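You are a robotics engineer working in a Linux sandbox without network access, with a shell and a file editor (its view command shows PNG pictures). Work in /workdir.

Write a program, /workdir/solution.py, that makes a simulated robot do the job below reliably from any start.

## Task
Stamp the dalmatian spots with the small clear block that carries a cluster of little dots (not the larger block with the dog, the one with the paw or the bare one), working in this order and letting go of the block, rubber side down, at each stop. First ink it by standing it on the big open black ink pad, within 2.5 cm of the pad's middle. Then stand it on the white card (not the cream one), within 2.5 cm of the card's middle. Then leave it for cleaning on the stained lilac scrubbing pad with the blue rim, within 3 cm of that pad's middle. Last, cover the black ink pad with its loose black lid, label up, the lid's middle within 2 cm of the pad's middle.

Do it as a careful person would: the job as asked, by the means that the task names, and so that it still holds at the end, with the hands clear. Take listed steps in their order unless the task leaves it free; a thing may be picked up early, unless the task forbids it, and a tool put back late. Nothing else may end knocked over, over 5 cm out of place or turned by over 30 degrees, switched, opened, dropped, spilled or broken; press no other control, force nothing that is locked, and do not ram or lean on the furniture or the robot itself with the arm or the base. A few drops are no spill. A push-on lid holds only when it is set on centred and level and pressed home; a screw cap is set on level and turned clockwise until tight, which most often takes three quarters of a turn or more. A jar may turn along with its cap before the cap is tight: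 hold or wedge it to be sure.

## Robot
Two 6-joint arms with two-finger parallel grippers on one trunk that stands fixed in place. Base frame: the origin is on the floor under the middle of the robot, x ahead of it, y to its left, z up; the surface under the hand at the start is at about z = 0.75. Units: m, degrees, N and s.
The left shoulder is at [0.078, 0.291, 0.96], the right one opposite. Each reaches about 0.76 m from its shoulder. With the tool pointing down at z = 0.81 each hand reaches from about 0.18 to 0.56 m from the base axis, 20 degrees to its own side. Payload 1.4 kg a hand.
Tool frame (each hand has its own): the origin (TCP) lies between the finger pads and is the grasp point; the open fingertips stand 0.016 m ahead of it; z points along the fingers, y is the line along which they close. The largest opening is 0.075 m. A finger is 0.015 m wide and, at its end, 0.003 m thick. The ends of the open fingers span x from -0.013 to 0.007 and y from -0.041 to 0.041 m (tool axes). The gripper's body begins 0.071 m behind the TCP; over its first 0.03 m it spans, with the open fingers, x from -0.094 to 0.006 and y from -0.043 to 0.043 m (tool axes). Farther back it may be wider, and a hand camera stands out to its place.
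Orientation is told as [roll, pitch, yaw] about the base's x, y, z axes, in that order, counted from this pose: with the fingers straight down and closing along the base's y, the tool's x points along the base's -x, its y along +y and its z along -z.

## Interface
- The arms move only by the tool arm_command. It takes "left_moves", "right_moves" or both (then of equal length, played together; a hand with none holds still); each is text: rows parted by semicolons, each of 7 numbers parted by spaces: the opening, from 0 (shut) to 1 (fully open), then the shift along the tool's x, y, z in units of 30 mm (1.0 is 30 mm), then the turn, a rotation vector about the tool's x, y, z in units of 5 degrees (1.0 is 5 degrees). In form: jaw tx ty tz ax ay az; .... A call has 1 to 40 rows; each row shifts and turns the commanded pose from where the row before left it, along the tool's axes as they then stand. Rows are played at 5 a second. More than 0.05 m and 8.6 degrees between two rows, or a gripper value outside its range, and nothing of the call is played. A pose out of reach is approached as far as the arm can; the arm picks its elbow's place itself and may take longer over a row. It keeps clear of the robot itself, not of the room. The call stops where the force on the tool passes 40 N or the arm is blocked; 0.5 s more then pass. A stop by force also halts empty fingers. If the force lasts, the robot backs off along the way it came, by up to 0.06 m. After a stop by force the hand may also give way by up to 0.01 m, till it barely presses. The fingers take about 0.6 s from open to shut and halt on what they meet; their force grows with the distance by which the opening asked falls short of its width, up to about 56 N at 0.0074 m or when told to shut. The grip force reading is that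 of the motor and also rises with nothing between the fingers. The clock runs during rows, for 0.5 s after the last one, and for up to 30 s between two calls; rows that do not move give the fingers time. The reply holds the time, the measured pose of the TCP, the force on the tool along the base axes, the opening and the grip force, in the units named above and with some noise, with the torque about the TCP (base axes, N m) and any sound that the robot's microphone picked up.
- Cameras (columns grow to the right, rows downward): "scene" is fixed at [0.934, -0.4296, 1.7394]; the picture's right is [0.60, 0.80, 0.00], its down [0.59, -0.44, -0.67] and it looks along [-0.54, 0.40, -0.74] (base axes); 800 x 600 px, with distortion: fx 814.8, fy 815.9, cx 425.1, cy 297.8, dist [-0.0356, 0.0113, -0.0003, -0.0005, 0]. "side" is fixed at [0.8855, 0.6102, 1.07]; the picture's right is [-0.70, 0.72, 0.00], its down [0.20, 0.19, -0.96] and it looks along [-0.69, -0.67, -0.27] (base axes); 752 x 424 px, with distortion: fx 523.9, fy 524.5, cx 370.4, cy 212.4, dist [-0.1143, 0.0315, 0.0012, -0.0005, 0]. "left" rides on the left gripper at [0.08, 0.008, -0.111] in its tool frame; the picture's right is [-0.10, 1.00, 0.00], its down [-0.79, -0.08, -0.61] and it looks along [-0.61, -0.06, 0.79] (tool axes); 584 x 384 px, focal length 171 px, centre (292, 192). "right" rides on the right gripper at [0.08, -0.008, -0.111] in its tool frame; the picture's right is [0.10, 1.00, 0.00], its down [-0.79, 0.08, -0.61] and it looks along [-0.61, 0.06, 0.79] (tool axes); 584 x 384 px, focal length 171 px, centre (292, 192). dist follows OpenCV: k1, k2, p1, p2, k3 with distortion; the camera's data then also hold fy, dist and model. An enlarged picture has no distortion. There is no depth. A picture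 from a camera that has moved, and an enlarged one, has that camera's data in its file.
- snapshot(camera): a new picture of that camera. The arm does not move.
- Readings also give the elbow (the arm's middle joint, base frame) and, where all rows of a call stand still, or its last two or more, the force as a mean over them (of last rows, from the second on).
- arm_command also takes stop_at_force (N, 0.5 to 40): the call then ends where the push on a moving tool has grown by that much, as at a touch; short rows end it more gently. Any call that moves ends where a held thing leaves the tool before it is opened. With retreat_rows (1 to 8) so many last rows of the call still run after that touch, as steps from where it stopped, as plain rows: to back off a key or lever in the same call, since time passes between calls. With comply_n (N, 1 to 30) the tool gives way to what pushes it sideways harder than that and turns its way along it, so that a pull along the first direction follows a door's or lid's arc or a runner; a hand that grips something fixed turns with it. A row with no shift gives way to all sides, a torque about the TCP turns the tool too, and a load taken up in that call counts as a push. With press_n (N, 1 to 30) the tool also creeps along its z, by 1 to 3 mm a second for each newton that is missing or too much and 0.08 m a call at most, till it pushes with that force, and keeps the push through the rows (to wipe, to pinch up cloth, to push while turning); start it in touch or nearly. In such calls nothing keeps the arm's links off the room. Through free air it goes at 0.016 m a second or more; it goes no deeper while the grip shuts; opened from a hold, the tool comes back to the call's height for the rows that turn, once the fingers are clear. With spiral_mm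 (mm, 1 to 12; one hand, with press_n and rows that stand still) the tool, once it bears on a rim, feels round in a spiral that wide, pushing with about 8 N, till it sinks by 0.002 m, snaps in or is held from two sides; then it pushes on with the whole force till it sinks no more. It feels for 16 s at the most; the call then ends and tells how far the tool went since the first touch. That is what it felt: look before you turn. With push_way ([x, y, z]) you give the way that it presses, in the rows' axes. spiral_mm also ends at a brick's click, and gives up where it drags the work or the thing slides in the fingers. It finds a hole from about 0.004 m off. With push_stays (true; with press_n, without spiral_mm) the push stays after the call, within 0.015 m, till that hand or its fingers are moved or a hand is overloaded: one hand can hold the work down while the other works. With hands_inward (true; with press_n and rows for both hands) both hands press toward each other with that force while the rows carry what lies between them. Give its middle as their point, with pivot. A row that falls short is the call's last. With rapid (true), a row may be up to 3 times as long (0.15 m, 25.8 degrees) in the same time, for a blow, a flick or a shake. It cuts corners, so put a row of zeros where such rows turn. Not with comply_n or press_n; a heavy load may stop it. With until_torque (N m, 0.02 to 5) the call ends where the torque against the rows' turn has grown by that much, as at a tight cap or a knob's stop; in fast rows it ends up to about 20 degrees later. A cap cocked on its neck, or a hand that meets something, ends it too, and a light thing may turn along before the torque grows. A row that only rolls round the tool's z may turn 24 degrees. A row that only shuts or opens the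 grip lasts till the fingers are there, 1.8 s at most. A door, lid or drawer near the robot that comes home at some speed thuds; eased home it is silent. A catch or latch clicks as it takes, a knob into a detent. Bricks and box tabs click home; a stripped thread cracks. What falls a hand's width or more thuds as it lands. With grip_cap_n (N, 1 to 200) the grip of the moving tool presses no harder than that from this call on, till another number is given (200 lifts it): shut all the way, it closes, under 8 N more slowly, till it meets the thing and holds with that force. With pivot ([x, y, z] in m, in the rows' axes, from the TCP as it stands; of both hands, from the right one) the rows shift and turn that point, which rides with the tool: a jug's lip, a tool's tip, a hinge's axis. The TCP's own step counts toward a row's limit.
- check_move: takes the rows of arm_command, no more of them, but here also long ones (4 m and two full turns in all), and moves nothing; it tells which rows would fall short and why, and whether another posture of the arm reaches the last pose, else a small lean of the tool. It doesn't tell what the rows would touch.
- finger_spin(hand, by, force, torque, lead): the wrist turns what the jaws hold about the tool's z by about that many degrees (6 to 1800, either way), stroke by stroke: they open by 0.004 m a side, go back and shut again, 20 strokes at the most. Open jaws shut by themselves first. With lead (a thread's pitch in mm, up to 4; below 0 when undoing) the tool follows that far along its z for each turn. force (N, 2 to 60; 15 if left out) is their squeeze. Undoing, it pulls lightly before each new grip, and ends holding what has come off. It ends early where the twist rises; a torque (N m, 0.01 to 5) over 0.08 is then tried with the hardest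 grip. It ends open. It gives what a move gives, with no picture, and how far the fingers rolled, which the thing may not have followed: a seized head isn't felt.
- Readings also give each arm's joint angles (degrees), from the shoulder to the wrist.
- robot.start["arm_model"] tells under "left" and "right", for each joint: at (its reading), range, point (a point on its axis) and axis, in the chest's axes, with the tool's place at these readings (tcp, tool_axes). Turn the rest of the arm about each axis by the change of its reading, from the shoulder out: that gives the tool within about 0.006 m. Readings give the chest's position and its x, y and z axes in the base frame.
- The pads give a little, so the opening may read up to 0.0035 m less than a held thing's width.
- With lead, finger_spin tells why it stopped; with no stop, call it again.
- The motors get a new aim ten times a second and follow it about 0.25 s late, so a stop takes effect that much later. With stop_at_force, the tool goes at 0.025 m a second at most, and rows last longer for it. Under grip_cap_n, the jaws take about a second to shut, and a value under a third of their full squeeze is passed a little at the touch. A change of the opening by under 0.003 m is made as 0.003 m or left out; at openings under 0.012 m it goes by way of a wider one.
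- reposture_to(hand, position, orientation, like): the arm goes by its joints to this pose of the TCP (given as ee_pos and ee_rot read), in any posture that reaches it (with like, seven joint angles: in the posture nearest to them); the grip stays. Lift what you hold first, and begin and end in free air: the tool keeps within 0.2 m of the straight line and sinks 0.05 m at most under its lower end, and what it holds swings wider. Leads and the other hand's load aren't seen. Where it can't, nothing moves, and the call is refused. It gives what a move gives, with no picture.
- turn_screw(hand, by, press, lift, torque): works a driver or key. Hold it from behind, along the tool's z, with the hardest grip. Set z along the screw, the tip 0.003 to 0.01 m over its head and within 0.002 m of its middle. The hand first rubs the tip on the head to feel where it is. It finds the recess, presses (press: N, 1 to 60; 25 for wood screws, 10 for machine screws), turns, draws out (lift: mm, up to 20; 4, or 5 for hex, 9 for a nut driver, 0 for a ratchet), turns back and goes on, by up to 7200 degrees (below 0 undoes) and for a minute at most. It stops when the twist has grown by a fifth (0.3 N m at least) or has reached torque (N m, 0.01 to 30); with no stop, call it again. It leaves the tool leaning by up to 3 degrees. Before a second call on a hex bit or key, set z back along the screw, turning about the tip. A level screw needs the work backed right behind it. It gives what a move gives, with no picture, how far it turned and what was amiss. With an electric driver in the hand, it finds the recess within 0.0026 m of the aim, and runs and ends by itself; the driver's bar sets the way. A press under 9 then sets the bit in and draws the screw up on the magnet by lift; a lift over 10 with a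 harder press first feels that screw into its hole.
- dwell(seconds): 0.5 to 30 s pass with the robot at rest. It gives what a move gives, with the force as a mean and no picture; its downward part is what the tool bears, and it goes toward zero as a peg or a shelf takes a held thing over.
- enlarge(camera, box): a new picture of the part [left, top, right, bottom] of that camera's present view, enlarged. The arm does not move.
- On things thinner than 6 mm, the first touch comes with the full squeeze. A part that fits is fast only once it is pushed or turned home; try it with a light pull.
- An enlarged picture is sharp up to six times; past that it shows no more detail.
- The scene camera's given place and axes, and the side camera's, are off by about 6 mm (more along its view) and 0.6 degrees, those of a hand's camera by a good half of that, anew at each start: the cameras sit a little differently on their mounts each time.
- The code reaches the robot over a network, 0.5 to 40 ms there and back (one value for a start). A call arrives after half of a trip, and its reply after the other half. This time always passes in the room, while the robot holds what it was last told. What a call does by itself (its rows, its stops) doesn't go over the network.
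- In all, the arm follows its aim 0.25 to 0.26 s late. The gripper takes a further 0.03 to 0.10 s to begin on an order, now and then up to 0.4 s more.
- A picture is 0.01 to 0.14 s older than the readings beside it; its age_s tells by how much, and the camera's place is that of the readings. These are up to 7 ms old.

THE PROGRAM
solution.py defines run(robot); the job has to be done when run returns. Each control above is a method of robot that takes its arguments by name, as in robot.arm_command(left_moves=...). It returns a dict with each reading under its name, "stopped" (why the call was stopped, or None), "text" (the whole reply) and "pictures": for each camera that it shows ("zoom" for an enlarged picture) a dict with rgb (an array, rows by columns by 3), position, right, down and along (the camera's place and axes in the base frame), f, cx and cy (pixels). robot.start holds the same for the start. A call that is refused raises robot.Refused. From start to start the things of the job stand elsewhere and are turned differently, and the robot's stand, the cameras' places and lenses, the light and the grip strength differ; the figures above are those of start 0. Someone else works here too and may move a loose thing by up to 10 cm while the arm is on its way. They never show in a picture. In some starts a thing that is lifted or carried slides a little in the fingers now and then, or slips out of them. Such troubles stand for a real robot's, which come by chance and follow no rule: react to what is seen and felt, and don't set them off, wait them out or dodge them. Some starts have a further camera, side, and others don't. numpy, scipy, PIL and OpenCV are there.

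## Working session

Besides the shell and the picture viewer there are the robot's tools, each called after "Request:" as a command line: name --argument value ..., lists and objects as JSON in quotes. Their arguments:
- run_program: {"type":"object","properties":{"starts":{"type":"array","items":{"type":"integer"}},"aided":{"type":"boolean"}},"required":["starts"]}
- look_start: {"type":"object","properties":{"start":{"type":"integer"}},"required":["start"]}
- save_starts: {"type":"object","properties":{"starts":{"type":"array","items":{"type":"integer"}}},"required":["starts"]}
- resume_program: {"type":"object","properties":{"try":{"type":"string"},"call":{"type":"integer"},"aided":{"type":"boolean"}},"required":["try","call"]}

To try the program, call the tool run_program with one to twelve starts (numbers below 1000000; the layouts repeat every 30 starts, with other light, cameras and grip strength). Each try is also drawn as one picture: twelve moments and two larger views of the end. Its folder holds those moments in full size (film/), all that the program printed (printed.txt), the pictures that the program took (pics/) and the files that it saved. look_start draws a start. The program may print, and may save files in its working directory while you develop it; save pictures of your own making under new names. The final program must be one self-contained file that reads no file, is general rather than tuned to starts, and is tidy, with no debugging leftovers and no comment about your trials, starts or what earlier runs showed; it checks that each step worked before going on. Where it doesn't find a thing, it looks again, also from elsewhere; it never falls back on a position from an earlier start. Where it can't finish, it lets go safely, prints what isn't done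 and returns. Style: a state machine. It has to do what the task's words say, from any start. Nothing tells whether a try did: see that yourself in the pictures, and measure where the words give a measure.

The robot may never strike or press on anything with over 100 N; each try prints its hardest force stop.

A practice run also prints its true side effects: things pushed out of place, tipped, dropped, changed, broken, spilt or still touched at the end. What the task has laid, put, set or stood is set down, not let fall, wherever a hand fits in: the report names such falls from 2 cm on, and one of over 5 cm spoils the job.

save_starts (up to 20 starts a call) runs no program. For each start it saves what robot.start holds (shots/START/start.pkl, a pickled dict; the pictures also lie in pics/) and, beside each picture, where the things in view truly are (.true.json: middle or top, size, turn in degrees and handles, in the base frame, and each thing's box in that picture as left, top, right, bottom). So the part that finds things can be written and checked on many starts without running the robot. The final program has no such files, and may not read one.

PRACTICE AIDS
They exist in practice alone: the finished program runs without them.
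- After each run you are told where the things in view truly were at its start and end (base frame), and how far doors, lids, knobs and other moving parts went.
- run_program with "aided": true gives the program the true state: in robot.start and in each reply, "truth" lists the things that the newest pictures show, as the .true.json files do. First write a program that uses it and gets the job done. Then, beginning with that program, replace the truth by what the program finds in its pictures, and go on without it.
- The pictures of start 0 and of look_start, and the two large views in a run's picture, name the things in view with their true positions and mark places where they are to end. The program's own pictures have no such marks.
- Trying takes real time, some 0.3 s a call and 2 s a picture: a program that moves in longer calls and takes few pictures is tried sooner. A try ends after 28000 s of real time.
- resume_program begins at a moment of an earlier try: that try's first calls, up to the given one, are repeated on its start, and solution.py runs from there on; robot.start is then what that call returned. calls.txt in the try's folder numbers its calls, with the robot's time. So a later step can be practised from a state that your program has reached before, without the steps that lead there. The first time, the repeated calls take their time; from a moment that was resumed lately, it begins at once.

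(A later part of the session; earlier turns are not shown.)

Request:
run_program --starts '[41,46,47,48,50,51,52,54]' --aided true

```text
start 41: the program ran to its end; ended at 188 s after 179 calls; force stops 0; side effects: none; picture: runs/013_start41/film.png
truly, at the start (base frame, m): small acrylic block middle [0.543, -0.006, 0.762], turned 157.0 degrees; black ink pad middle [0.52, -0.11, 0.757], turned -48.0 degrees; white card scrap middle [0.583, 0.16, 0.75], its own corners [[0.541, 0.215, 0.75], [0.541, 0.107, 0.75], [0.625, 0.106, 0.75], [0.625, 0.214, 0.75]], 100% lying open; stamp scrubbing pad middle [0.42, 0.276, 0.757], turned 11.0 degrees; black ink pad lid middle [0.352, -0.272, 0.755], turned -90.0 degrees; dog stamp middle [0.672, 0.048, 0.769], turned -90.0 degrees; large acrylic block middle [0.673, 0.047, 0.758], turned 90.0 degrees; bowl stamp middle [0.644, -0.265, 0.756], turned -90.0 degrees; stamp case lid middle [0.669, -0.265, 0.766], turned to -0.0 degrees (shut 0.0, open 178.0); stamp case middle [0.667, -0.265, 0.754], turned -90.0 degrees
truly, at the end (base frame, m): small acrylic block middle [0.418, 0.277, 0.776], turned 177.0 degrees; black ink pad middle [0.523, -0.112, 0.757], turned -48.0 degrees; white card scrap middle [0.583, 0.16, 0.75], its own corners [[0.541, 0.214, 0.75], [0.54, 0.106, 0.75], [0.624, 0.105, 0.75], [0.625, 0.213, 0.75]], 100% lying open; stamp scrubbing pad middle [0.42, 0.276, 0.757], turned 11.0 degrees; black ink pad lid middle [0.524, -0.113, 0.762], turned -48.0 degrees; mister pump head middle [0.65, -0.425, 0.861], slid to -0.0 (shut 0.0, open 0.005); heat tool switch middle [0.583, -0.551, 0.806], slid to 0.0 (shut 0.0, open 0.014); heat tool middle [0.572, -0.55, 0.775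], turned -90.0 degrees; stamp cleaner mister middle [0.65, -0.425, 0.799], turned -90.0 degrees; stamping platform lid middle [0.545, 0.59, 0.764], turned to -0.3 degrees (shut 0.0, open 180.0); stamping platform middle [0.549, 0.59, 0.759], turned -90.0 degrees; bowl stamp middle [0.644, -0.265, 0.756], turned -90.0 degrees; woof word stamp middle [0.565, 0.585, 0.76], turned 90.0 degrees; sponge middle [0.53, -0.645, 0.766]; stamp case lid middle [0.669, -0.265, 0.766], turned to -0.0 degrees (shut 0.0, open 178.0); stamp case middle [0.667, -0.265, 0.754], turned -90.0 degrees
truly, parts that move: stamp case lid turns from 0 (shut) to 178 (open) degrees: -0 at the start, -0 to -0 on the way, -0 at the end; stamping platform lid turns from 0 (shut) to 180 (open) degrees: -0.3 at the start, -0.3 to -0.3 on the way, -0.3 at the end; mister pump head slides from 0 (shut) to 5 (open) mm: -0 at the start, -0 to -0 on the way, -0 at the end; heat tool switch slides from 0 (shut) to 14 (open) mm: 0 at the start, 0 to 0 on the way, 0 at the end

start 46: the program ran to its end; ended at 169 s after 152 calls; force stops 0; side effects: none; picture: runs/013_start46/film.png
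truly, at the start (base frame, m): small acrylic block middle [0.543, -0.123, 0.762], turned -162.0 degrees; black ink pad middle [0.459, -0.001, 0.757], turned -53.0 degrees; white card scrap middle [0.633, 0.06, 0.75], its own corners [[0.591, 0.115, 0.75], [0.591, 0.007, 0.75], [0.675, 0.006, 0.75], [0.675, 0.114, 0.75]], 100% lying open; stamp scrubbing pad middle [0.377, 0.248, 0.757], turned 60.0 degrees; black ink pad lid middle [0.466, -0.285, 0.755], turned -90.0 degrees
truly, at the end (base frame, m): small acrylic block middle [0.378, 0.249, 0.776], turned -53.0 degrees; black ink pad middle [0.46, -0.002, 0.757], turned -53.0 degrees; white card scrap middle [0.635, 0.06, 0.75], its own corners [[0.593, 0.114, 0.75], [0.593, 0.006, 0.75], [0.677, 0.005, 0.75], [0.677, 0.113, 0.75]], 100% lying open; stamp scrubbing pad middle [0.378, 0.248, 0.757], turned 60.0 degrees; black ink pad lid middle [0.459, -0.002, 0.762], turned -53.0 degrees; stamping platform lid middle [0.595, 0.49, 0.764], turned to -0.3 degrees (shut 0.0, open 180.0); stamping platform middle [0.599, 0.49, 0.759], turned -90.0 degrees; woof word stamp middle [0.615, 0.485, 0.76], turned 90.0 degrees
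truly, parts that move: stamping platform lid turns from 0 (shut) to 180 (open) degrees: -0.3 at the start, -0.3 to -0.3 on the way, -0.3 at the end; mister pump head slides from 0 (shut) to 5 (open) mm: -0 at the start, -0 to -0 on the way, -0 at the end; stamp case lid turns from 0 (shut) to 178 (open) degrees: -0 at the start, -0 to -0 on the way, -0 at the end

start 47: the program ran to its end; ended at 217 s after 179 calls; force stops 0; side effects: none; picture: runs/013_start47/film.png
truly, at the start (base frame, m): small acrylic block middle [0.584, -0.038, 0.762], turned -1.0 degrees; black ink pad middle [0.477, 0.001, 0.757], turned -41.0 degrees; white card scrap middle [0.583, 0.06, 0.75], its own corners [[0.541, 0.115, 0.75], [0.541, 0.007, 0.75], [0.625, 0.006, 0.75], [0.625, 0.114, 0.75]], 100% lying open; stamp scrubbing pad middle [0.359, 0.272, 0.757], turned -86.0 degrees; black ink pad lid middle [0.368, -0.178, 0.755], turned -90.0 degrees; dog stamp middle [0.672, -0.052, 0.769], turned -90.0 degrees; large acrylic block middle [0.673, -0.053, 0.758], turned 90.0 degrees; bowl stamp middle [0.644, -0.365, 0.756], turned -90.0 degrees; bone stamp middle [0.69, -0.323, 0.756], turned -90.0 degrees; stamp case lid middle [0.669, -0.365, 0.766], turned to -0.0 degrees (shut 0.0, open 178.0); stamp case middle [0.667, -0.365, 0.754], turned -90.0 degrees
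truly, at the end (base frame, m): small acrylic block middle [0.357, 0.273, 0.776], turned 42.0 degrees; black ink pad middle [0.478, 0.004, 0.757], turned -41.0 degrees; white card scrap middle [0.583, 0.062, 0.75], its own corners [[0.542, 0.116, 0.75], [0.541, 0.008, 0.75], [0.625, 0.007, 0.75], [0.626, 0.115, 0.75]], 100% lying open; stamp scrubbing pad middle [0.359, 0.272, 0.757], turned -86.0 degrees; black ink pad lid middle [0.479, 0.004, 0.762], turned -40.0 degrees; stamping platform lid middle [0.545, 0.49, 0.764], turned to -0.3 degrees (shut 0.0, open 180.0); stamping platform middle [0.549, 0.49, 0.759], turned -90.0 degrees; woof word stamp middle [0.565, 0.485, 0.76], turned 90.0 degrees; bowl stamp middle [0.644, -0.365, 0.756], turned -90.0 degrees; mister pump head middle [0.65, -0.525, 0.861], slid to -0.0 (shut 0.0, open 0.005); stamp case lid middle [0.669, -0.365, 0.766], turned to -0.0 degrees (shut 0.0, open 178.0); stamp cleaner mister middle [0.65, -0.525, 0.799], turned -90.0 degrees; stamp case middle [0.667, -0.365, 0.754], turned -90.0 degrees; cream card middle [0.49, 0.68, 0.75], its own corners [[0.45, 0.73, 0.75], [0.457, 0.625, 0.75], [0.531, 0.63, 0.75], [0.523, 0.735, 0.75]], 100% lying open; heat tool switch middle [0.583, -0.651, 0.806], slid to 0.0 (shut 0.0, open 0.014); bone stamp middle [0.69, -0.323, 0.756], turned -90.0 degrees
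truly, parts that move: stamp case lid turns from 0 (shut) to 178 (open) degrees: -0 at the start, -0 to -0 on the way, -0 at the end; stamping platform lid turns from 0 (shut) to 180 (open) degrees: -0.3 at the start, -0.3 to -0.3 on the way, -0.3 at the end; mister pump head slides from 0 (shut) to 5 (open) mm: -0 at the start, -0 to -0 on the way, -0 at the end; heat tool switch slides from 0 (shut) to 14 (open) mm: 0 at the start, 0 to 0 on the way, 0 at the end
Not found: pad
Not done: covering the ink pad

start 48: the program ran to its end; ended at 194 s after 180 calls; force stops 0; side effects: none; picture: runs/013_start48/film.png
truly, at the start (base frame, m): small acrylic block middle [0.53, 0.012, 0.762], turned 9.0 degrees; black ink pad middle [0.466, -0.139, 0.757], turned 157.0 degrees; white card scrap middle [0.583, 0.11, 0.75], its own corners [[0.541, 0.165, 0.75], [0.541, 0.057, 0.75], [0.625, 0.056, 0.75], [0.625, 0.164, 0.75]], 100% lying open; stamp scrubbing pad middle [0.279, 0.197, 0.757], turned 69.0 degrees; black ink pad lid middle [0.257, -0.109, 0.755], turned -90.0 degrees
truly, at the end (base frame, m): small acrylic block middle [0.278, 0.198, 0.776], turned 2.0 degrees; black ink pad middle [0.466, -0.14, 0.757], turned 157.0 degrees; white card scrap middle [0.584, 0.11, 0.75], its own corners [[0.542, 0.164, 0.75], [0.541, 0.056, 0.75], [0.625, 0.056, 0.75], [0.626, 0.164, 0.75]], 100% lying open; stamp scrubbing pad middle [0.279, 0.197, 0.757], turned 69.0 degrees; black ink pad lid middle [0.464, -0.138, 0.765], turned 156.0 degrees; stamping platform lid middle [0.545, 0.54, 0.764], turned to -0.3 degrees (shut 0.0, open 180.0); stamping platform middle [0.549, 0.54, 0.759], turned -90.0 degrees; woof word stamp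 middle [0.565, 0.535, 0.76], turned 90.0 degrees; mister pump head middle [0.65, -0.475, 0.861], slid to -0.0 (shut 0.0, open 0.005); stamp cleaner mister middle [0.65, -0.475, 0.799], turned -90.0 degrees; heat tool switch middle [0.583, -0.601, 0.806], slid to 0.0 (shut 0.0, open 0.014); stamp case lid middle [0.669, -0.315, 0.766], turned to -0.0 degrees (shut 0.0, open 178.0); heat tool middle [0.572, -0.6, 0.775], turned -90.0 degrees; stamp case middle [0.667, -0.315, 0.754], turned -90.0 degrees
truly, parts that move: stamping platform lid turns from 0 (shut) to 180 (open) degrees: -0.3 at the start, -0.3 to -0.3 on the way, -0.3 at the end; mister pump head slides from 0 (shut) to 5 (open) mm: -0 at the start, -0 to -0 on the way, -0 at the end; heat tool switch slides from 0 (shut) to 14 (open) mm: 0 at the start, 0 to 0 on the way, 0 at the end; stamp case lid turns from 0 (shut) to 178 (open) degrees: -0 at the start, -0 to -0 on the way, -0 at the end

start 50: the program ran to its end; ended at 203 s after 179 calls; force stops 0; side effects: none; picture: runs/013_start50/film.png
truly, at the start (base frame, m): small acrylic block middle [0.567, 0.05, 0.762], turned -55.0 degrees; black ink pad middle [0.432, -0.12, 0.757], turned -167.0 degrees; white card scrap middle [0.583, 0.16, 0.75], its own corners [[0.541, 0.215, 0.75], [0.541, 0.107, 0.75], [0.625, 0.106, 0.75], [0.625, 0.214, 0.75]], 100% lying open; stamp scrubbing pad middle [0.403, 0.228, 0.757], turned 44.0 degrees; black ink pad lid middle [0.302, -0.008, 0.755], turned -90.0 degrees; dog stamp middle [0.672, 0.048, 0.769], turned -90.0 degrees; large acrylic block middle [0.673, 0.047, 0.758], turned 90.0 degrees
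truly, at the end (base frame, m): small acrylic block middle [0.402, 0.229, 0.776], turned -8.0 degrees; black ink pad middle [0.434, -0.12, 0.757], turned -166.0 degrees; white card scrap middle [0.583, 0.161, 0.75], its own corners [[0.541, 0.215, 0.75], [0.541, 0.107, 0.75], [0.625, 0.107, 0.75], [0.625, 0.215, 0.75]], 100% lying open; stamp scrubbing pad middle [0.403, 0.228, 0.757], turned 44.0 degrees; black ink pad lid middle [0.434, -0.12, 0.762], turned -166.0 degrees; mister pump head middle [0.65, -0.425, 0.861], slid to -0.0 (shut 0.0, open 0.005); heat tool switch middle [0.583, -0.551, 0.806], slid to 0.0 (shut 0.0, open 0.014); heat tool middle [0.572, -0.55, 0.775], turned -90.0 degrees; stamp cleaner mister middle [0.65, -0.425, 0.799], turned -90.0 degrees; stamping platform lid middle [0.545, 0.59, 0.764], turned to -0.3 degrees (shut 0.0, open 180.0); stamping platform middle [0.549, 0.59, 0.759], turned -90.0 degrees; woof word stamp middle [0.565, 0.585, 0.76], turned 90.0 degrees; sponge middle [0.53, -0.645, 0.766]; stamp case lid middle [0.669, -0.265, 0.766], turned to -0.0 degrees (shut 0.0, open 178.0); stamp case middle [0.667, -0.265, 0.754], turned -90.0 degrees
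truly, parts that move: stamping platform lid turns from 0 (shut) to 180 (open) degrees: -0.3 at the start, -0.3 to -0.3 on the way, -0.3 at the end; mister pump head slides from 0 (shut) to 5 (open) mm: -0 at the start, -0 to -0 on the way, -0 at the end; heat tool switch slides from 0 (shut) to 14 (open) mm: 0 at the start, 0 to 0 on the way, 0 at the end; stamp case lid turns from 0 (shut) to 178 (open) degrees: -0 at the start, -0 to -0 on the way, -0 at the end

start 51: the program ran to its end; ended at 175 s after 158 calls; force stops 0; side effects: none; picture: runs/013_start51/film.png
truly, at the start (base frame, m): small acrylic block middle [0.567, -0.084, 0.762], turned 121.0 degrees; black ink pad middle [0.427, -0.075, 0.757], turned 132.0 degrees; white card scrap middle [0.583, 0.111, 0.75], its own corners [[0.541, 0.165, 0.75], [0.541, 0.057, 0.75], [0.625, 0.056, 0.75], [0.625, 0.164, 0.75]], 100% lying open; stamp scrubbing pad middle [0.329, 0.294, 0.757], turned 85.0 degrees; black ink pad lid middle [0.255, -0.113, 0.755], turned -90.0 degrees; heat tool switch middle [0.583, -0.601, 0.806], slid to 0.0 (shut 0.0, open 0.014); heat tool middle [0.572, -0.6, 0.775], turned -90.0 degrees; mister pump head middle [0.65, -0.475, 0.861], slid to -0.0 (shut 0.0, open 0.005); sponge middle [0.53, -0.695, 0.766]; stamp cleaner mister middle [0.65, -0.475, 0.799], turned -90.0 degrees; bowl stamp middle [0.644, -0.315, 0.756], turned -90.0 degrees
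truly, at the end (base frame, m): small acrylic block middle [0.327, 0.293, 0.776], turned 115.0 degrees; black ink pad middle [0.428, -0.074, 0.757], turned 132.0 degrees; white card scrap middle [0.58, 0.112, 0.75], its own corners [[0.539, 0.166, 0.75], [0.538, 0.058, 0.75], [0.622, 0.058, 0.75], [0.623, 0.166, 0.75]], 100% lying open; stamp scrubbing pad middle [0.329, 0.294, 0.757], turned 85.0 degrees; black ink pad lid middle [0.428, -0.073, 0.762], turned 133.0 degrees; stamping platform lid middle [0.545, 0.54, 0.764], turned to -0.3 degrees (shut 0.0, open 180.0); stamping platform middle [0.549, 0.54, 0.759], turned -90.0 degrees; mister pump head middle [0.65, -0.475, 0.861], slid to -0.0 (shut 0.0, open 0.005); woof word stamp middle [0.565, 0.535, 0.76], turned 90.0 degrees; bowl stamp middle [0.644, -0.315, 0.756], turned -90.0 degrees; stamp cleaner mister middle [0.65, -0.475, 0.799], turned -90.0 degrees; heat tool switch middle [0.583, -0.601, 0.806], slid to 0.0 (shut 0.0, open 0.014); stamp case lid middle [0.669, -0.315, 0.766], turned to -0.0 degrees (shut 0.0, open 178.0); heat tool middle [0.572, -0.6, 0.775], turned -90.0 degrees; stamp case middle [0.667, -0.315, 0.754], turned -90.0 degrees; heart stamp middle [0.688, -0.355, 0.756], turned -90.0 degrees
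truly, parts that move: heat tool switch slides from 0 (shut) to 14 (open) mm: 0 at the start, 0 to 0 on the way, 0 at the end; mister pump head slides from 0 (shut) to 5 (open) mm: -0 at the start, -0 to -0 on the way, -0 at the end; stamping platform lid turns from 0 (shut) to 180 (open) degrees: -0.3 at the start, -0.3 to -0.3 on the way, -0.3 at the end; stamp case lid turns from 0 (shut) to 178 (open) degrees: -0 at the start, -0 to -0 on the way, -0 at the end

start 52: the program ran to its end; ended at 238 s after 244 calls; force stops 0; side effects: none; picture: runs/013_start52/film.png
truly, at the start (base frame, m): small acrylic block middle [0.597, 0.017, 0.762], turned -34.0 degrees; black ink pad middle [0.484, -0.053, 0.757], turned 159.0 degrees; white card scrap middle [0.633, 0.16, 0.75], its own corners [[0.591, 0.215, 0.75], [0.591, 0.107, 0.75], [0.675, 0.106, 0.75], [0.675, 0.214, 0.75]], 100% lying open; stamp scrubbing pad middle [0.378, 0.294, 0.757], turned -21.0 degrees; black ink pad lid middle [0.373, -0.063, 0.755], turned -90.0 degrees; dog stamp middle [0.722, 0.048, 0.769], turned -90.0 degrees; large acrylic block middle [0.723, 0.047, 0.758], turned 90.0 degrees
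truly, at the end (base frame, m): small acrylic block middle [0.378, 0.293, 0.776], turned 1.0 degrees; black ink pad middle [0.484, -0.06, 0.757], turned 162.0 degrees; white card scrap middle [0.63, 0.161, 0.75], its own corners [[0.589, 0.216, 0.75], [0.588, 0.108, 0.75], [0.672, 0.107, 0.75], [0.673, 0.215, 0.75]], 100% lying open; stamp scrubbing pad middle [0.38, 0.294, 0.757], turned -21.0 degrees; black ink pad lid middle [0.479, -0.058, 0.765], turned 159.0 degrees; mister pump head middle [0.7, -0.425, 0.861], slid to -0.0 (shut 0.0, open 0.005); heat tool switch middle [0.633, -0.551, 0.806], slid to 0.0 (shut 0.0, open 0.014); heat tool middle [0.622, -0.55, 0.775], turned -90.0 degrees; stamping platform lid middle [0.595, 0.59, 0.764], turned to -0.3 degrees (shut 0.0, open 180.0); stamp cleaner mister middle [0.7, -0.425, 0.799], turned -90.0 degrees; stamping platform middle [0.599, 0.59, 0.759], turned -90.0 degrees
truly, parts that move: stamping platform lid turns from 0 (shut) to 180 (open) degrees: -0.3 at the start, -0.3 to -0.3 on the way, -0.3 at the end; mister pump head slides from 0 (shut) to 5 (open) mm: -0 at the start, -0 to -0 on the way, -0 at the end; heat tool switch slides from 0 (shut) to 14 (open) mm: 0 at the start, 0 to 0 on the way, 0 at the end; stamp case lid turns from 0 (shut) to 178 (open) degrees: -0 at the start, -0 to -0 on the way, -0 at the end

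start 54: the program ran to its end; ended at 169 s after 147 calls; force stops 0; side effects: none; picture: runs/013_start54/film.png
truly, at the start (base frame, m): small acrylic block middle [0.516, 0.0, 0.762], turned -155.0 degrees; black ink pad middle [0.412, 0.084, 0.757], turned 17.0 degrees; white card scrap middle [0.533, 0.161, 0.75], its own corners [[0.491, 0.215, 0.75], [0.491, 0.107, 0.75], [0.575, 0.106, 0.75], [0.575, 0.214, 0.75]], 100% lying open; stamp scrubbing pad middle [0.304, 0.34, 0.757], turned -92.0 degrees; black ink pad lid middle [0.35, -0.151, 0.755], turned -90.0 degrees; dog stamp middle [0.622, 0.049, 0.769], turned -90.0 degrees; large acrylic block middle [0.623, 0.047, 0.758], turned 90.0 degrees; stamp case lid middle [0.619, -0.265, 0.766], turned to -0.0 degrees (shut 0.0, open 178.0); bone stamp middle [0.64, -0.223, 0.756], turned -90.0 degrees; stamp case middle [0.617, -0.265, 0.754], turned -90.0 degrees; stamping platform lid middle [0.495, 0.59, 0.764], turned to -0.3 degrees (shut 0.0, open 180.0); woof word stamp middle [0.515, 0.585, 0.76], turned 90.0 degrees; stamping platform middle [0.499, 0.59, 0.759], turned -90.0 degrees; mister pump head middle [0.6, -0.425, 0.861], slid to -0.0 (shut 0.0, open 0.005)
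truly, at the end (base frame, m): small acrylic block middle [0.302, 0.34, 0.776], turned -24.0 degrees; black ink pad middle [0.41, 0.081, 0.757], turned 16.0 degrees; white card scrap middle [0.53, 0.161, 0.75], its own corners [[0.489, 0.216, 0.75], [0.487, 0.108, 0.75], [0.571, 0.106, 0.75], [0.573, 0.214, 0.75]], 100% lying open; stamp scrubbing pad middle [0.304, 0.34, 0.757], turned -92.0 degrees; black ink pad lid middle [0.409, 0.08, 0.762], turned -164.0 degrees; mister pump head middle [0.6, -0.425, 0.861], slid to -0.0 (shut 0.0, open 0.005); heat tool switch middle [0.533, -0.551, 0.806], slid to 0.0 (shut 0.0, open 0.014); stamp cleaner mister middle [0.6, -0.425, 0.799], turned -90.0 degrees; heat tool middle [0.522, -0.55, 0.775], turned -90.0 degrees; stamping platform lid middle [0.495, 0.59, 0.764], turned to -0.3 degrees (shut 0.0, open 180.0); stamping platform middle [0.499, 0.59, 0.759], turned -90.0 degrees; woof word stamp middle [0.515, 0.585, 0.76], turned 90.0 degrees; stamp case lid middle [0.619, -0.265, 0.766], turned to -0.0 degrees (shut 0.0, open 178.0); stamp case middle [0.617, -0.265, 0.754], turned -90.0 degrees; sponge middle [0.48, -0.645, 0.766]; bone stamp middle [0.64, -0.223, 0.756], turned -90.0 degrees
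truly, parts that move: stamp case lid turns from 0 (shut) to 178 (open) degrees: -0 at the start, -0 to -0 on the way, -0 at the end; stamping platform lid turns from 0 (shut) to 180 (open) degrees: -0.3 at the start, -0.3 to -0.3 on the way, -0.3 at the end; mister pump head slides from 0 (shut) to 5 (open) mm: -0 at the start, -0 to -0 on the way, -0 at the end; heat tool switch slides from 0 (shut) to 14 (open) mm: 0 at the start, 0 to 0 on the way, 0 at the end
```

```bash
cd /workdir && wc -l src/*.py && python dev/sumry.py 013 | cut -c1-400
```

```text
  307 src/a_geom.py
  592 src/b_see.py
  156 src/c_arm.py
  547 src/d_job.py
 1602 total
013_start41 Sv.SEARCH.agcsv.agpcsv.agpcsv.iagcsv.Rv.a.Rv. 
   0rt30:0,-1 z0.777 0   1lt40:2,1 z0.762 0   2lt25:-2,1 z0.776 0   3rt-10:1,-1 z0.762 0
013_start46 Sv.SEARCH.agcsv.agpcsv.agpcsv.iagcsv.Rv. 
   0rt20:-2,0 z0.777 0   1lt40:-3,3 z0.762 0   2lt35:0,1 z0.776 0   3rt0:-1,0 z0.762 0
013_start47 Sv.SEARCH.agcsv.agpcsv.agpcsv.iagcsv.Rv.SEARCHGIVEUP Not found: pad | Not done: covering the ink pad | 
   0rt30:-2,0 z0.777 0   1lt25:-2,2 z0.762 0   2lt25:-2,1 z0.776 0   3rt-10:1,0 z0.762 0
013_start48 Sv.SEARCH.agcsv.agpcsv.agpcsv.iagcsv.Rv.a.Rv. 
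   0rt30:-2,-2 z0.777 0   1lt35:-5,2 z0.762 1   2lt20:-1,1 z0.776 0   3rt10:-2,2 z0.765 2
013_start50 Sv.SEARCH.agcsv.agpcsv.agpcsv.iagcsv.Rv. 
   0lt30:0,-2 z0.777 0   1lt25:-2,1 z0.762 1   2lt20:-1,1 z0.776 0   3rt0:0,0 z0.762 0
013_start51 Sv.SEARCH.agcsv.agpcsv.agpcsv.iagcsv.Rv. 
   0rt25:-3,0 z0.777 0   1lt25:-1,1 z0.762 0   2lt25:-2,-1 z0.776 0   3rt0:0,1 z0.762 0
013_start52 Sv.SEARCH.agcsv.agpcsv.agpcsv.iagcsv.Rv.agcsv.Rv.agcsv.Rv. 
   0lt35:-1,-1 z0.777 0   1lt30:-1,-1 z0.762 0   2lt30:-2,-1 z0.776 0   3rt15:-5,1 z0.765 3   3rt15:-9,3 z0.766 6   3rt15:-5,2 z0.765 3
013_start54 Sv.SEARCH.agcsv.agpcsv.agpcsv.iagcsv.Rv. 
   0rt25:-1,0 z0.777 0   1lt15:-1,0 z0.762 0   2lt10:-2,0 z0.776 0   3rt15:-1,-1 z0.762 0
```

```bash
cd /workdir && cat src/d_job.py
```

```text
# ---------------------------------------------------------------- planning

Step = namedtuple("Step", "thing goal within words")
STEPS = (Step("block", "pad", 0.025, "inking the block on the black pad"),
         Step("block", "card", 0.025, "stamping the white card"),
         Step("block", "scrub", 0.03, "leaving the block on the scrubbing pad"),
         Step("lid", "pad", 0.02, "covering the ink pad"))
Grip = namedtuple("Grip", "tip_height open_gap least most force drag_gap")
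GRIPS = {"block": Grip(0.005, 0.067, 0.035, 0.052, 30, 0.02), "lid": Grip(0.0025, FULL_GAP, 0.058, 0.071, 20, 0.036)}
HOVER, CARRY, TOUCH, DRAG_DEPTH = 0.055, 0.033, 0.002, 0.006
STAMPING_FORCE, LID_FORCE = 8, 5
# A way to move a thing: the hand, its tilt, its yaw against the thing's own, and at the goal the thing's
# offset from the middle and the hand's yaw against the goal's own. With no goal they give a place on the desk.
Transfer = namedtuple("Transfer", "side tilt grip_yaw goal offset goal_yaw")
# A way to drag a thing by its top: the hand, its tilt, its yaw against the thing's own, and the shift.
Drag = namedtuple("Drag", "side tilt grip_yaw shift")


def raised(station, by):
    return station + np.array([0, 0, by, 0, 0])


def grip_station(thing, place, level, yaw, tilt):
    """The station of a hand that holds the thing by its middle; the arguments broadcast."""
    ahead = 0.002 * np.cos(tilt) + 0.01 * np.sin(tilt)
    return np.stack(np.broadcast_arrays(
        place[..., 0] - ahead * np.cos(yaw), place[..., 1] - ahead * np.sin(yaw),
        level + GRIPS[thing].tip_height + tip_depth(tilt), yaw, tilt), axis=-1)


def onto_top(thing):
    """How far above its grip the hand touches the thing's top with its fingertips."""
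    return SHAPES[thing].height - GRIPS[thing].tip_height


def goal_level(thing, goal):
    if goal is None:
        return TABLE
    return TABLE + (LID_SEAT if thing == "lid" else SHAPES[goal].height)


def cheapest(costs):
    """The index of the least cost, or None if all are infinite."""
    return np.unravel_index(costs.argmin(), costs.shape) if np.isfinite(costs.min()) else None


class Planner:
    """Chooses hand, tilt and yaws so that this step and the later ones are well within reach."""

    TILTS = np.radians([-20, -10, 0, 10, 15, 20, 25, 30, 35, 40, 45])
    ALL_YAWS = np.radians(np.arange(0, 360, 7.5))
    YAWS = {"block": ALL_YAWS, "lid": np.radians([0, 180])}
    GRIP_YAWS = {"block": np.radians([0, 90, 180, 270]), "lid": np.radians([0, 180])}
    IN_PLACE = np.zeros((1, 2))
    OFFSETS = {"block": np.vstack([IN_PLACE, 0.012 * heading(np.radians(np.arange(0, 360, 45)))[:, :2]]),
               "lid": IN_PLACE}
    SHIFTS = level_grid((0, 0), 0.06, 0.015, 0).reshape(-1, 3)[:, :2]
    SPOTS = np.array([(x, y) for x in np.arange(0.3, 0.55, 0.04) for y in np.arange(-0.28, 0.29, 0.04)])
    DETOUR = 20

    def __init__(self, world, arms):
        self.world, self.arms = world, arms
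        self.failed = Counter()

    def hand_room(self, stations, gap, ignore):
        """How far the fingers and the camera stay from the other things."""
        hand = np.vstack([finger[2:7] for finger in finger_points(gap)] + [CAMERA_BOX])
        points = stations[..., None, :3] + hand @ np.swapaxes(tool_axes(stations), -1, -2)
        room = np.full(stations.shape[:-1], 1.0)
        for name in self.world.known - {"card", *ignore}:
            top = self.world.level(name) + SHAPES[name].height
            beside = SHAPES[name].distance(self.world.pose(name), points)
            room = np.minimum(room, np.maximum(beside, points[..., 2] - top).min(axis=-1))
        return room

    def thing_room(self, thing, places, yaw):
        """How far the thing would stay from the other things at each of these places."""
        foot = places[:, None] + placed(SHAPES[thing].foot, (0, 0, yaw), 0)[:, :2]
        return np.min([SHAPES[name].distance(self.world.pose(name), foot).min(axis=-1)
                       for name in self.world.ever_seen - {thing}], axis=0)

    def strain(self, side, stations, gap, ignore):
        """A cost that grows as a station nears any limit, and is infinite beyond one."""
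        margins = [(self.arms[side].body_room(stations, gap) - 0.004) / 0.008,
                   (self.hand_room(stations, gap, ignore) - 0.001) / 0.005]
        for height in (0, HOVER):
            joints, spare = self.world.readings_for(side, raised(stations, height))
            room = np.minimum(joints - JOINT_LOW, JOINT_HIGH - joints).min(axis=-1)
            margins += [(spare - 0.003) / 0.015, (room - np.radians(2)) / np.radians(8)]
        margins = np.array(margins)
        cost = np.where(margins > 0, np.exp(-np.abs(margins)), np.inf).sum(axis=0)
        return cost + 1.5 * (stations[..., 4] / self.TILTS[-1]) ** 2

    def site_costs(self, thing, pose, level, offsets, yaws, ignore=(), gap=None):
        """Strain by hand, offset, yaw and tilt for holding the thing at that pose."""
        places, yaws = (pose[:2] + offsets)[:, None, None], (pose[2] + yaws)[:, None]
        stations = grip_station(thing, places, level, yaws, self.TILTS)
        return np.array([self.strain(side, stations, gap or GRIPS[thing].open_gap, [thing, *ignore])
                         + 0.05 * np.abs(wrap(yaws - bearing(side, places))) for side in SIDES])

    def pick_costs(self, thing, under_way):
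        """Strain by hand, grip yaw and tilt for taking the thing; a transfer under way keeps its grip."""
        world, yaws = self.world, self.GRIP_YAWS[thing]
        if under_way:
            costs = np.full((len(SIDES), len(yaws), len(self.TILTS)), np.inf)
            costs[SIDES.index(under_way.side), yaws == under_way.grip_yaw, self.TILTS == under_way.tilt] = 0
            return costs
        pose = world.pose(thing)
        under = [name for name in OUTLINED if SHAPES[name].distance(world.pose(name), pose) < 0]
        failures = np.array([[self.failed[thing, side, yaw] for yaw in yaws] for side in SIDES])
        return self.site_costs(thing, pose, world.level(thing), self.IN_PLACE, yaws, under)[:, 0] + failures[..., None]

    def goal_costs(self, index):
        """Strain at this step's goal, with the best way on from there added."""
        thing, goal = STEPS[index][:2]
        offsets = self.OFFSETS[thing]
        here = self.site_costs(thing, self.world.pose(goal), goal_level(thing, goal), offsets, self.YAWS[thing], [goal])
        total = here + 70 * np.linalg.norm(offsets, axis=1)[:, None, None]
        if index + 1 < len(STEPS) and STEPS[index + 1].thing == thing:
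            total = total + self.onward_costs(index + 1, here)[..., None]
        return total

    def onward_costs(self, index, site):
        """By offset and yaw of a site, the least strain of gripping the thing there anew for this step."""
        ways = len(self.GRIP_YAWS[STEPS[index].thing])
        costs = (site + self.goal_costs(index).min(axis=(1, 2), keepdims=True)).min(axis=(0, 3))
        return np.minimum(np.tile(costs.reshape(len(costs), ways, -1).min(axis=1), ways), self.DETOUR)

    def best_transfer(self, thing, under_way, goal, costs, offsets, yaws):
        best = cheapest(self.pick_costs(thing, under_way)[:, :, None, None] + costs[:, None])
        if best is None:
            return None
        side, grip, offset, yaw, tilt = best
        return Transfer(SIDES[side], self.TILTS[tilt], self.GRIP_YAWS[thing][grip], goal, offsets[offset], yaws[yaw])

    def transfer(self, index, under_way=None):
        """The best transfer straight to this step's goal, or None."""
        thing, goal = STEPS[index][:2]
        return self.best_transfer(thing, under_way, goal, self.goal_costs(index), self.OFFSETS[thing], self.YAWS[thing])

    def relay(self, index, spots, under_way=None):
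        """The best transfer to a free one of these spots on the desk from which the step can go on, or None."""
        thing, yaws = STEPS[index].thing, self.ALL_YAWS[::2]
        spots = spots[np.minimum(*(self.thing_room(thing, spots, yaw) for yaw in (0, np.pi / 2))) > 0.02]
        if len(spots) == 0:
            return None
        here = self.site_costs(thing, np.zeros(3), TABLE, spots, yaws)
        onward = self.onward_costs(index, here)
        if not under_way:
            onward[onward >= self.DETOUR] = np.inf
        way = 2 * np.linalg.norm(spots - self.world.pose(thing)[:2], axis=1)
        return self.best_transfer(thing, under_way, None, here + (onward + way[:, None])[..., None], spots, yaws)

    def drag(self, index):
        """The best drag over the desk to a place where the thing can be gripped, or None."""
        thing, shifts, yaws = STEPS[index].thing, self.SHIFTS, self.ALL_YAWS[::2]
        if self.world.level(thing) > TABLE:
            return None
        pose, top = self.world.pose(thing), self.world.level(thing) + onto_top(thing)
        grips = self.site_costs(thing, pose, TABLE, shifts, self.GRIP_YAWS[thing]).min(axis=2)
        goal = np.minimum(self.goal_costs(index).min(axis=(1, 2)), self.DETOUR)
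        worth = (grips + goal[:, None]).min(axis=(0, 2)) + 10 * np.linalg.norm(shifts, axis=1)
        rooms = np.array([self.thing_room(thing, pose[:2] + share * shifts, pose[2]) for share in (0, 0.3, 0.6, 1)])
        worth[np.any(rooms < np.minimum(rooms[0] - 0.002, 0.008), axis=0) | (rooms[-1] < 0.008)] = np.inf
        start, end = (self.site_costs(thing, pose, top, offsets, yaws, self.world.touching(thing), GRIPS[thing].drag_gap)
                      for offsets in (self.IN_PLACE, shifts))
        best = cheapest(start + end + worth[:, None, None])
        if best is None:
            return None
        side, shift, yaw, tilt = best
        return Drag(SIDES[side], self.TILTS[tilt], yaws[yaw], shifts[shift])


# ---------------------------------------------------------------- the job

class Job:
    """The state machine: each state is a method that returns the next one."""

    PARKED = {"left": np.array([0.3, 0.35, 0.97, np.radians(-25), np.radians(20)]),
              "right": np.array([0.3, -0.35, 0.97, np.radians(25), np.radians(20)])}
    LOOKOUTS = [np.array([x, y]) for y in (-0.12, 0.12, -0.34, 0.34) for x in (0.58, 0.36)]
    MOST_TRIES, MOST_TROUBLES = 14, 20

    def __init__(self, robot):
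        self.robot = robot
        self.world = World()
        self.arms = {side: Arm(robot, side, self.world) for side in SIDES}
        self.eyes = Eyes(robot, self.world, self.arms)
        self.planner = Planner(self.world, self.arms)
        self.index = 0
        self.way = None
        self.planned = {}
        self.missed_at = {}
        self.sighted = self.taken_at = None
        self.laid, self.pressed, self.groped = set(), set(), set()
        self.tries, self.layings = Counter(), Counter()
        self.reviewed = False

    def run(self):
        state, troubles = self.survey, 0
        while state:
            try:
                state = state()
            except (Interrupted, self.robot.Refused, np.linalg.LinAlgError, cv2.error) as trouble:
                print("Trouble:", trouble)
                troubles += 1
                if state == self.give_up:
                    return
                state = self.recover if troubles < self.MOST_TROUBLES else self.give_up

    # ------------------------------------------------------------ helpers

    @property
    def step(self):
        return STEPS[self.index]

    @property
    def arm(self):
        return self.arms[self.way.side]

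    def cameras(self):
        """All cameras, the working hand's first."""
        side = self.way.side if self.way else SIDES[0]
        return [side, *self.eyes.fixed[:1], *(other for other in SIDES if other != side), *self.eyes.fixed[1:]]

    def missing(self):
        return sorted({name for step in STEPS[self.index:] for name in step[:2]} - self.world.known)

    def pick_station(self):
        thing, pose = self.step.thing, self.world.pose(self.step.thing)
        return grip_station(thing, pose, self.world.level(thing), pose[2] + self.way.grip_yaw, self.way.tilt)

    def goal_station(self):
        way = self.way
        pose = self.world.pose(way.goal) if way.goal else np.zeros(3)
        if self.sighted:
            joints, offset = self.sighted
            pose = station_of(*self.world.true_tool(way.side, joints))[[0, 1, 3]] + offset
        return self.arm.load.station_for(pose[:2] + way.offset, goal_level(self.step.thing, way.goal),
                                         pose[2] + way.goal_yaw, way.tilt)

    def check_on(self, name):
        """Look for a thing; one that is gone from its place is lost, unless a search has found it there again."""
        world = self.world
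        if name and self.eyes.look(self.cameras(), name) is False:
            if np.linalg.norm(world.pose(name)[:2] - self.missed_at.get(name, np.inf)) > 0.008:
                self.missed_at[name] = world.pose(name)[:2]
                world.lose(name, world.pose(name))

    def has_moved(self, name):
        if name is None:
            return False
        change = self.world.pose(name) - self.planned[name]
        return name not in self.world.known or np.linalg.norm(change[:2]) > 0.012 or abs(wrap(change[2])) > 0.15

    def is_done(self):
        """Whether the step's thing was set down and is seen at its goal; the lid gets more tries to sit well."""
        step = self.step
        if self.index not in self.laid or not {step.thing, step.goal} <= self.world.known:
            return False
        again = step.thing == "lid" and self.layings[self.index] < 3 and self.planner.transfer(self.index)
        return self.world.apart(step.thing, step.goal) < (0.006 if again else step.within - 0.005)

    def rise(self, arm, height):
        station = arm.station()
        if station[2] < height - 0.004:
            arm.move(raised(station, height - station[2]))

    def park(self, *arms):
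        for arm in arms:
            if np.linalg.norm(arm.station()[:3] - self.PARKED[arm.side][:3]) > 0.04:
                self.rise(arm, TABLE + 0.09)
                arm.move(self.PARKED[arm.side], 0.04)

    def hover(self, arm, station):
        """Bring the empty hand over a station, with the other arm out of the way."""
        self.park(*(other for other in self.arms.values() if other is not arm))
        self.rise(arm, TABLE + HOVER + 0.015)
        arm.move(raised(station, HOVER), 0.03)

    def bring_over(self, station):
        """Carry the load over a station, just above whatever lies on the way, so that it can't fall far."""
        arm, world = self.arm, self.world
        level = arm.load.pose_at(arm.station())[1]
        way = links_at(arm.side, arm.path(arm.station(), station))[0][-1]
        reach = np.hypot(*SHAPES[arm.load.name].half) + 0.015
        tops = [world.level(name) + SHAPES[name].height for name in world.known - {arm.load.name}
                if SHAPES[name].distance(world.pose(name), way).min() < reach]
        clear = max(TABLE + CARRY, max(tops, default=0) + 0.011)
        if level < clear - 0.004:
            arm.settle(raised(arm.station(), clear - level), 0.01, 0.004, tries=2)
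        arm.move(raised(station, clear - arm.load.pose_at(station)[1]))

    def let_go(self, arm):
        """Open the hand where it is and lift it clear."""
        load, station = arm.load, arm.station()
        self.world.put(load.name, load.pose_at(station)[0], [0.006, 0.006, 0.1])
        arm.relax()
        arm.load = None
        arm.set_gap(GRIPS[load.name].open_gap)
        self.rise(arm, station[2] + HOVER)

    def free_spots(self):
        return self.planner.SPOTS[self.eyes.view("scene").bare(self.planner.SPOTS)]

    def hunt(self, cameras, tiles, near=None):
        """Look for what is missing from where the hands are; True once all is found."""
        world = self.world
        self.eyes.look(cameras)
        for name in PATTERNS.keys() & self.missing():
            if name in world.ever_seen:
                likeliest = world.pose(name)
            else:
                likeliest = np.mean([world.pose(other) for other in world.known] or [np.mean(DESK, axis=1)], axis=0)
            self.eyes.sweep(cameras, name, likeliest if near is None else near, tiles)
        return not self.missing()

    # ------------------------------------------------------------ states

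    def survey(self):
        """Clear the view, learn how the hands' cameras sit, and take a first look."""
        for camera in self.eyes.fixed:
            self.eyes.outlines(self.eyes.view(camera, self.robot.start["pictures"][camera]))
        for arm in self.arms.values():
            arm.set_gap(FULL_GAP)
            first = self.eyes.fingers(arm.side)
            arm.move(self.PARKED[arm.side], 0.04)
            arm.mount = fit_mount(arm, [first, self.eyes.fingers(arm.side)])
        self.eyes.look([*self.eyes.fixed, *SIDES])
        return self.plan

    def search(self):
        """Look for what is missing: from here, with the arms out of the way, and from above the desk.

        If all that fails for a thing that was in sight before, the fingers try once where it was.
        """
        world = self.world
        lost = [world.pose(name)[:2] for name in self.missing() if name in world.ever_seen]
        if lost and self.hunt(self.cameras()[:2], 1):
            return self.plan
        self.park(*self.arms.values())
        self.eyes.look(SIDES)
        if self.hunt(self.eyes.fixed, 12):
            return self.plan
        for place in lost + self.LOOKOUTS:
            arm = self.arms["left" if place[1] > 0 else "right"]
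            angle, base = bearing(arm.side, place), ARM_BASE[arm.side]
            radius = np.clip(np.linalg.norm(place - base[:2]) - 0.03, 0.25, 0.48)
            self.hover(arm, np.r_[(base + radius * heading(angle))[:2], TABLE + 0.085, angle, np.radians(10)])
            if self.hunt([arm.side], 9, place):
                return self.plan
        unseen = set(self.missing())
        if unseen <= self.groped or not unseen <= world.ever_seen & set(GRIPS):
            print("Not found:", ", ".join(sorted(unseen)))
            return self.give_up
        for name in unseen:
            world.put(name, world.pose(name), [0.006, 0.006, 0.1])
            world.seen(name)
            self.missed_at[name] = world.pose(name)[:2]
        self.groped |= unseen
        return self.plan

    def plan(self):
        """Move on past what is done, and choose how to go about the next step."""
        while self.index < len(STEPS) and self.is_done():
            self.index += 1
        if self.index == len(STEPS):
            return None if self.reviewed else self.review
        self.tries[self.index] += 1
        if self.tries[self.index] > self.MOST_TRIES:
            return self.give_up
        if self.missing():
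            return self.search
        planner = self.planner
        self.way = planner.transfer(self.index) or planner.relay(self.index, self.free_spots()) or planner.drag(self.index)
        self.planned = {name: self.world.pose(name) for name in SHAPES}
        self.sighted, self.reviewed = None, False
        if self.way is None:
            return self.give_up
        covering = self.step.thing == "lid" and isinstance(self.way, Transfer) and self.way.goal
        return self.sight if covering and "pad" not in self.world.touching("lid") else self.approach

    def sight(self):
        """Note the pad's place as the empty hand sees it from there; the lid would hide it."""
        arm, way, world = self.arm, self.way, self.world
        pose = world.pose(way.goal)
        station = grip_station("lid", pose, goal_level("lid", way.goal), pose[2] + way.goal_yaw, way.tilt)
        arm.jaw = 1.0
        self.hover(arm, station)
        arm.move(raised(station, 0.022), 0.012)
        self.check_on(way.goal)
        self.sighted = arm.joints, world.pose(way.goal) - arm.station()[[0, 1, 3]]
        return self.plan if self.has_moved(way.goal) else self.approach

    def approach(self):
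        """Bring the hand over the thing and see that it is still there."""
        arm, thing = self.arm, self.step.thing
        dragging = isinstance(self.way, Drag)
        arm.jaw = (GRIPS[thing].drag_gap if dragging else GRIPS[thing].open_gap) / FULL_GAP
        self.hover(arm, self.pick_station())
        self.check_on(thing)
        if self.has_moved(thing) or self.has_moved(self.step.goal):
            return self.plan
        return self.drag if dragging else self.grasp

    def drag(self):
        """Draw the thing by its top to where the fingers can get round it."""
        arm, thing, world = self.arm, self.step.thing, self.world
        start = raised(self.pick_station(), onto_top(thing) - DRAG_DEPTH)
        arm.settle(raised(start, 0.016), 0.004, 0.004)
        arm.move(start, 0.008)
        arm.lead_through(arm.path(start, start + np.r_[self.way.shift, 0, 0, 0]), 0.006)
        arm.relax()
        self.rise(arm, start[2] + HOVER)
        world.put(thing, world.pose(thing) + np.r_[self.way.shift, 0], [0.02, 0.02, 0.3])
        self.check_on(thing)
        return self.plan

    def grasp(self):
        """Look once more from close by, go down round the thing and close on it."""
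        arm, thing, world, grip = self.arm, self.step.thing, self.world, GRIPS[self.step.thing]
        arm.settle(raised(self.pick_station(), onto_top(thing) + 0.01), 0.003, 0.004)
        self.check_on(thing)
        if self.has_moved(thing):
            self.rise(arm, self.pick_station()[2] + HOVER)
            return self.plan
        self.planner.failed[thing, arm.side, self.way.grip_yaw] += 1
        arm.settle(raised(self.pick_station(), onto_top(thing) + 0.005), 0.0015, 0.003)
        if arm.settle(self.pick_station(), 0.002, 0.0012, tries=4)[2] < -0.6 * onto_top(thing):
            raise Interrupted(f"the fingers stand on something beside the {thing}")
        self.laid.discard(self.index)
        arm.relax()
        arm.set_gap(0, grip_cap_n=grip.force)
        if not grip.least < arm.gap < grip.most:
            raise Interrupted(f"the fingers closed to {arm.gap:.3f} m, which is not the {thing}")
        self.planner.failed[thing, arm.side, self.way.grip_yaw] -= 1
        for name in world.touching(thing):
            world.loosen(name)
        self.taken_at = arm.station()
        arm.load = Load(thing, world.pose(thing), world.level(thing), self.taken_at)
        arm.load.offset[1], arm.load.yaw = 0.0, -self.way.grip_yaw
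        return self.press if thing == "block" and self.index > 0 and self.index - 1 not in self.pressed else self.carry

    def press(self):
        """Press the block, which has settled flat, onto the pad or the card before it is lifted off."""
        if STEPS[self.index - 1].goal in self.world.touching("block"):
            self.arm.press(STAMPING_FORCE)
            self.arm.relax()
        self.pressed.add(self.index - 1)
        return self.carry

    def carry(self):
        """Bring the thing over its goal and see that the goal is still there."""
        self.bring_over(self.goal_station())
        self.check_on(self.way.goal)
        return self.aim_anew if self.has_moved(self.way.goal) else self.set_down

    def aim_anew(self):
        """Keep the grip and head for the goal's new place, or else for a free spot on the desk."""
        planner, goal = self.planner, self.step.goal
        self.tries[self.index] += 1
        self.sighted = None
        if goal not in self.world.known:
            self.bring_over(self.taken_at)
            self.eyes.look(self.cameras())
        self.world.put(self.step.thing, self.arm.load.pose_at(self.arm.station())[0], [0.006, 0.006, 0.1])
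        way = goal in self.world.known and planner.transfer(self.index, self.way)
        way = way or planner.relay(self.index, self.free_spots(), self.way)
        if way is None or self.tries[self.index] > self.MOST_TRIES:
            return self.give_up
        self.way, self.planned[goal] = way, self.world.pose(goal)
        return self.carry

    def set_down(self):
        """Look once more, lower the thing till it bears, and let go."""
        arm, thing, goal, world = self.arm, self.step.thing, self.way.goal, self.world
        arm.settle(raised(self.goal_station(), 0.016), 0.003, 0.004, tries=3)
        self.check_on(goal)
        if self.has_moved(goal):
            return self.aim_anew
        covering = thing == "lid" and goal
        if covering:
            pose, level = arm.load.pose_at(arm.station())
            seen = self.eyes.pattern(self.eyes.view(arm.side), thing, pose, 0.02, level)
            if seen and np.linalg.norm((world.pose(thing) - pose)[:2]) > 0.0035:
                arm.load = Load(thing, world.pose(thing), level, arm.station())
            arm.settle(raised(self.goal_station(), 0.009), 0.001, 0.0025)
        arm.move(raised(self.goal_station(), -TOUCH), 0.008)
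        if covering:
            arm.press(LID_FORCE)
        if arm.gap < GRIPS[thing].least:
            raise Interrupted(f"the {thing} is no longer between the fingers")
        if goal:
            self.laid.add(self.index)
            self.layings[self.index] += 1
            world.loosen(goal)
        self.let_go(arm)
        return self.verify

    def verify(self):
        """See where the thing and its goal have ended up."""
        self.check_on(self.step.thing)
        self.check_on(self.way.goal)
        return self.plan

    def recover(self):
        """After a move that ended early or a grip that failed: keep what is still held, else free the hand."""
        if self.way is None:
            return self.survey
        arm, thing = self.arm, self.step.thing if self.index < len(STEPS) else "block"
        arm.relax()
        arm.set_gap(arm.jaw * FULL_GAP)
        if arm.load and GRIPS[thing].least < arm.gap < GRIPS[thing].most:
            return self.aim_anew
        pose = arm.load.pose_at(arm.station())[0] if arm.load else self.world.pose(thing)
        for name in OUTLINED:
            self.world.loosen(name)
        self.world.lose(thing, pose)
        arm.load = None
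        arm.set_gap(GRIPS[thing].open_gap)
        self.rise(arm, TABLE + 0.1)
        return self.plan

    def review(self):
        """With the hands clear, see that the last two steps still hold."""
        self.park(*self.arms.values())
        self.index, self.reviewed = len(STEPS) - 2, True
        for step in STEPS[self.index:]:
            self.check_on(step.thing)
            self.check_on(step.goal)
        return self.plan

    def give_up(self):
        """Say what is left, set down what is held, and clear the hands."""
        print("Not done:", "; ".join(step.words for step in STEPS[self.index:]))
        for arm in self.arms.values():
            if arm.load:
                pose, level = arm.load.pose_at(arm.station())
                arm.move(raised(arm.station(), self.world.level(arm.load.name, pose) - level - TOUCH), 0.008)
                self.let_go(arm)
        self.park(*self.arms.values())


def run(robot):
    Job(robot).run()
```

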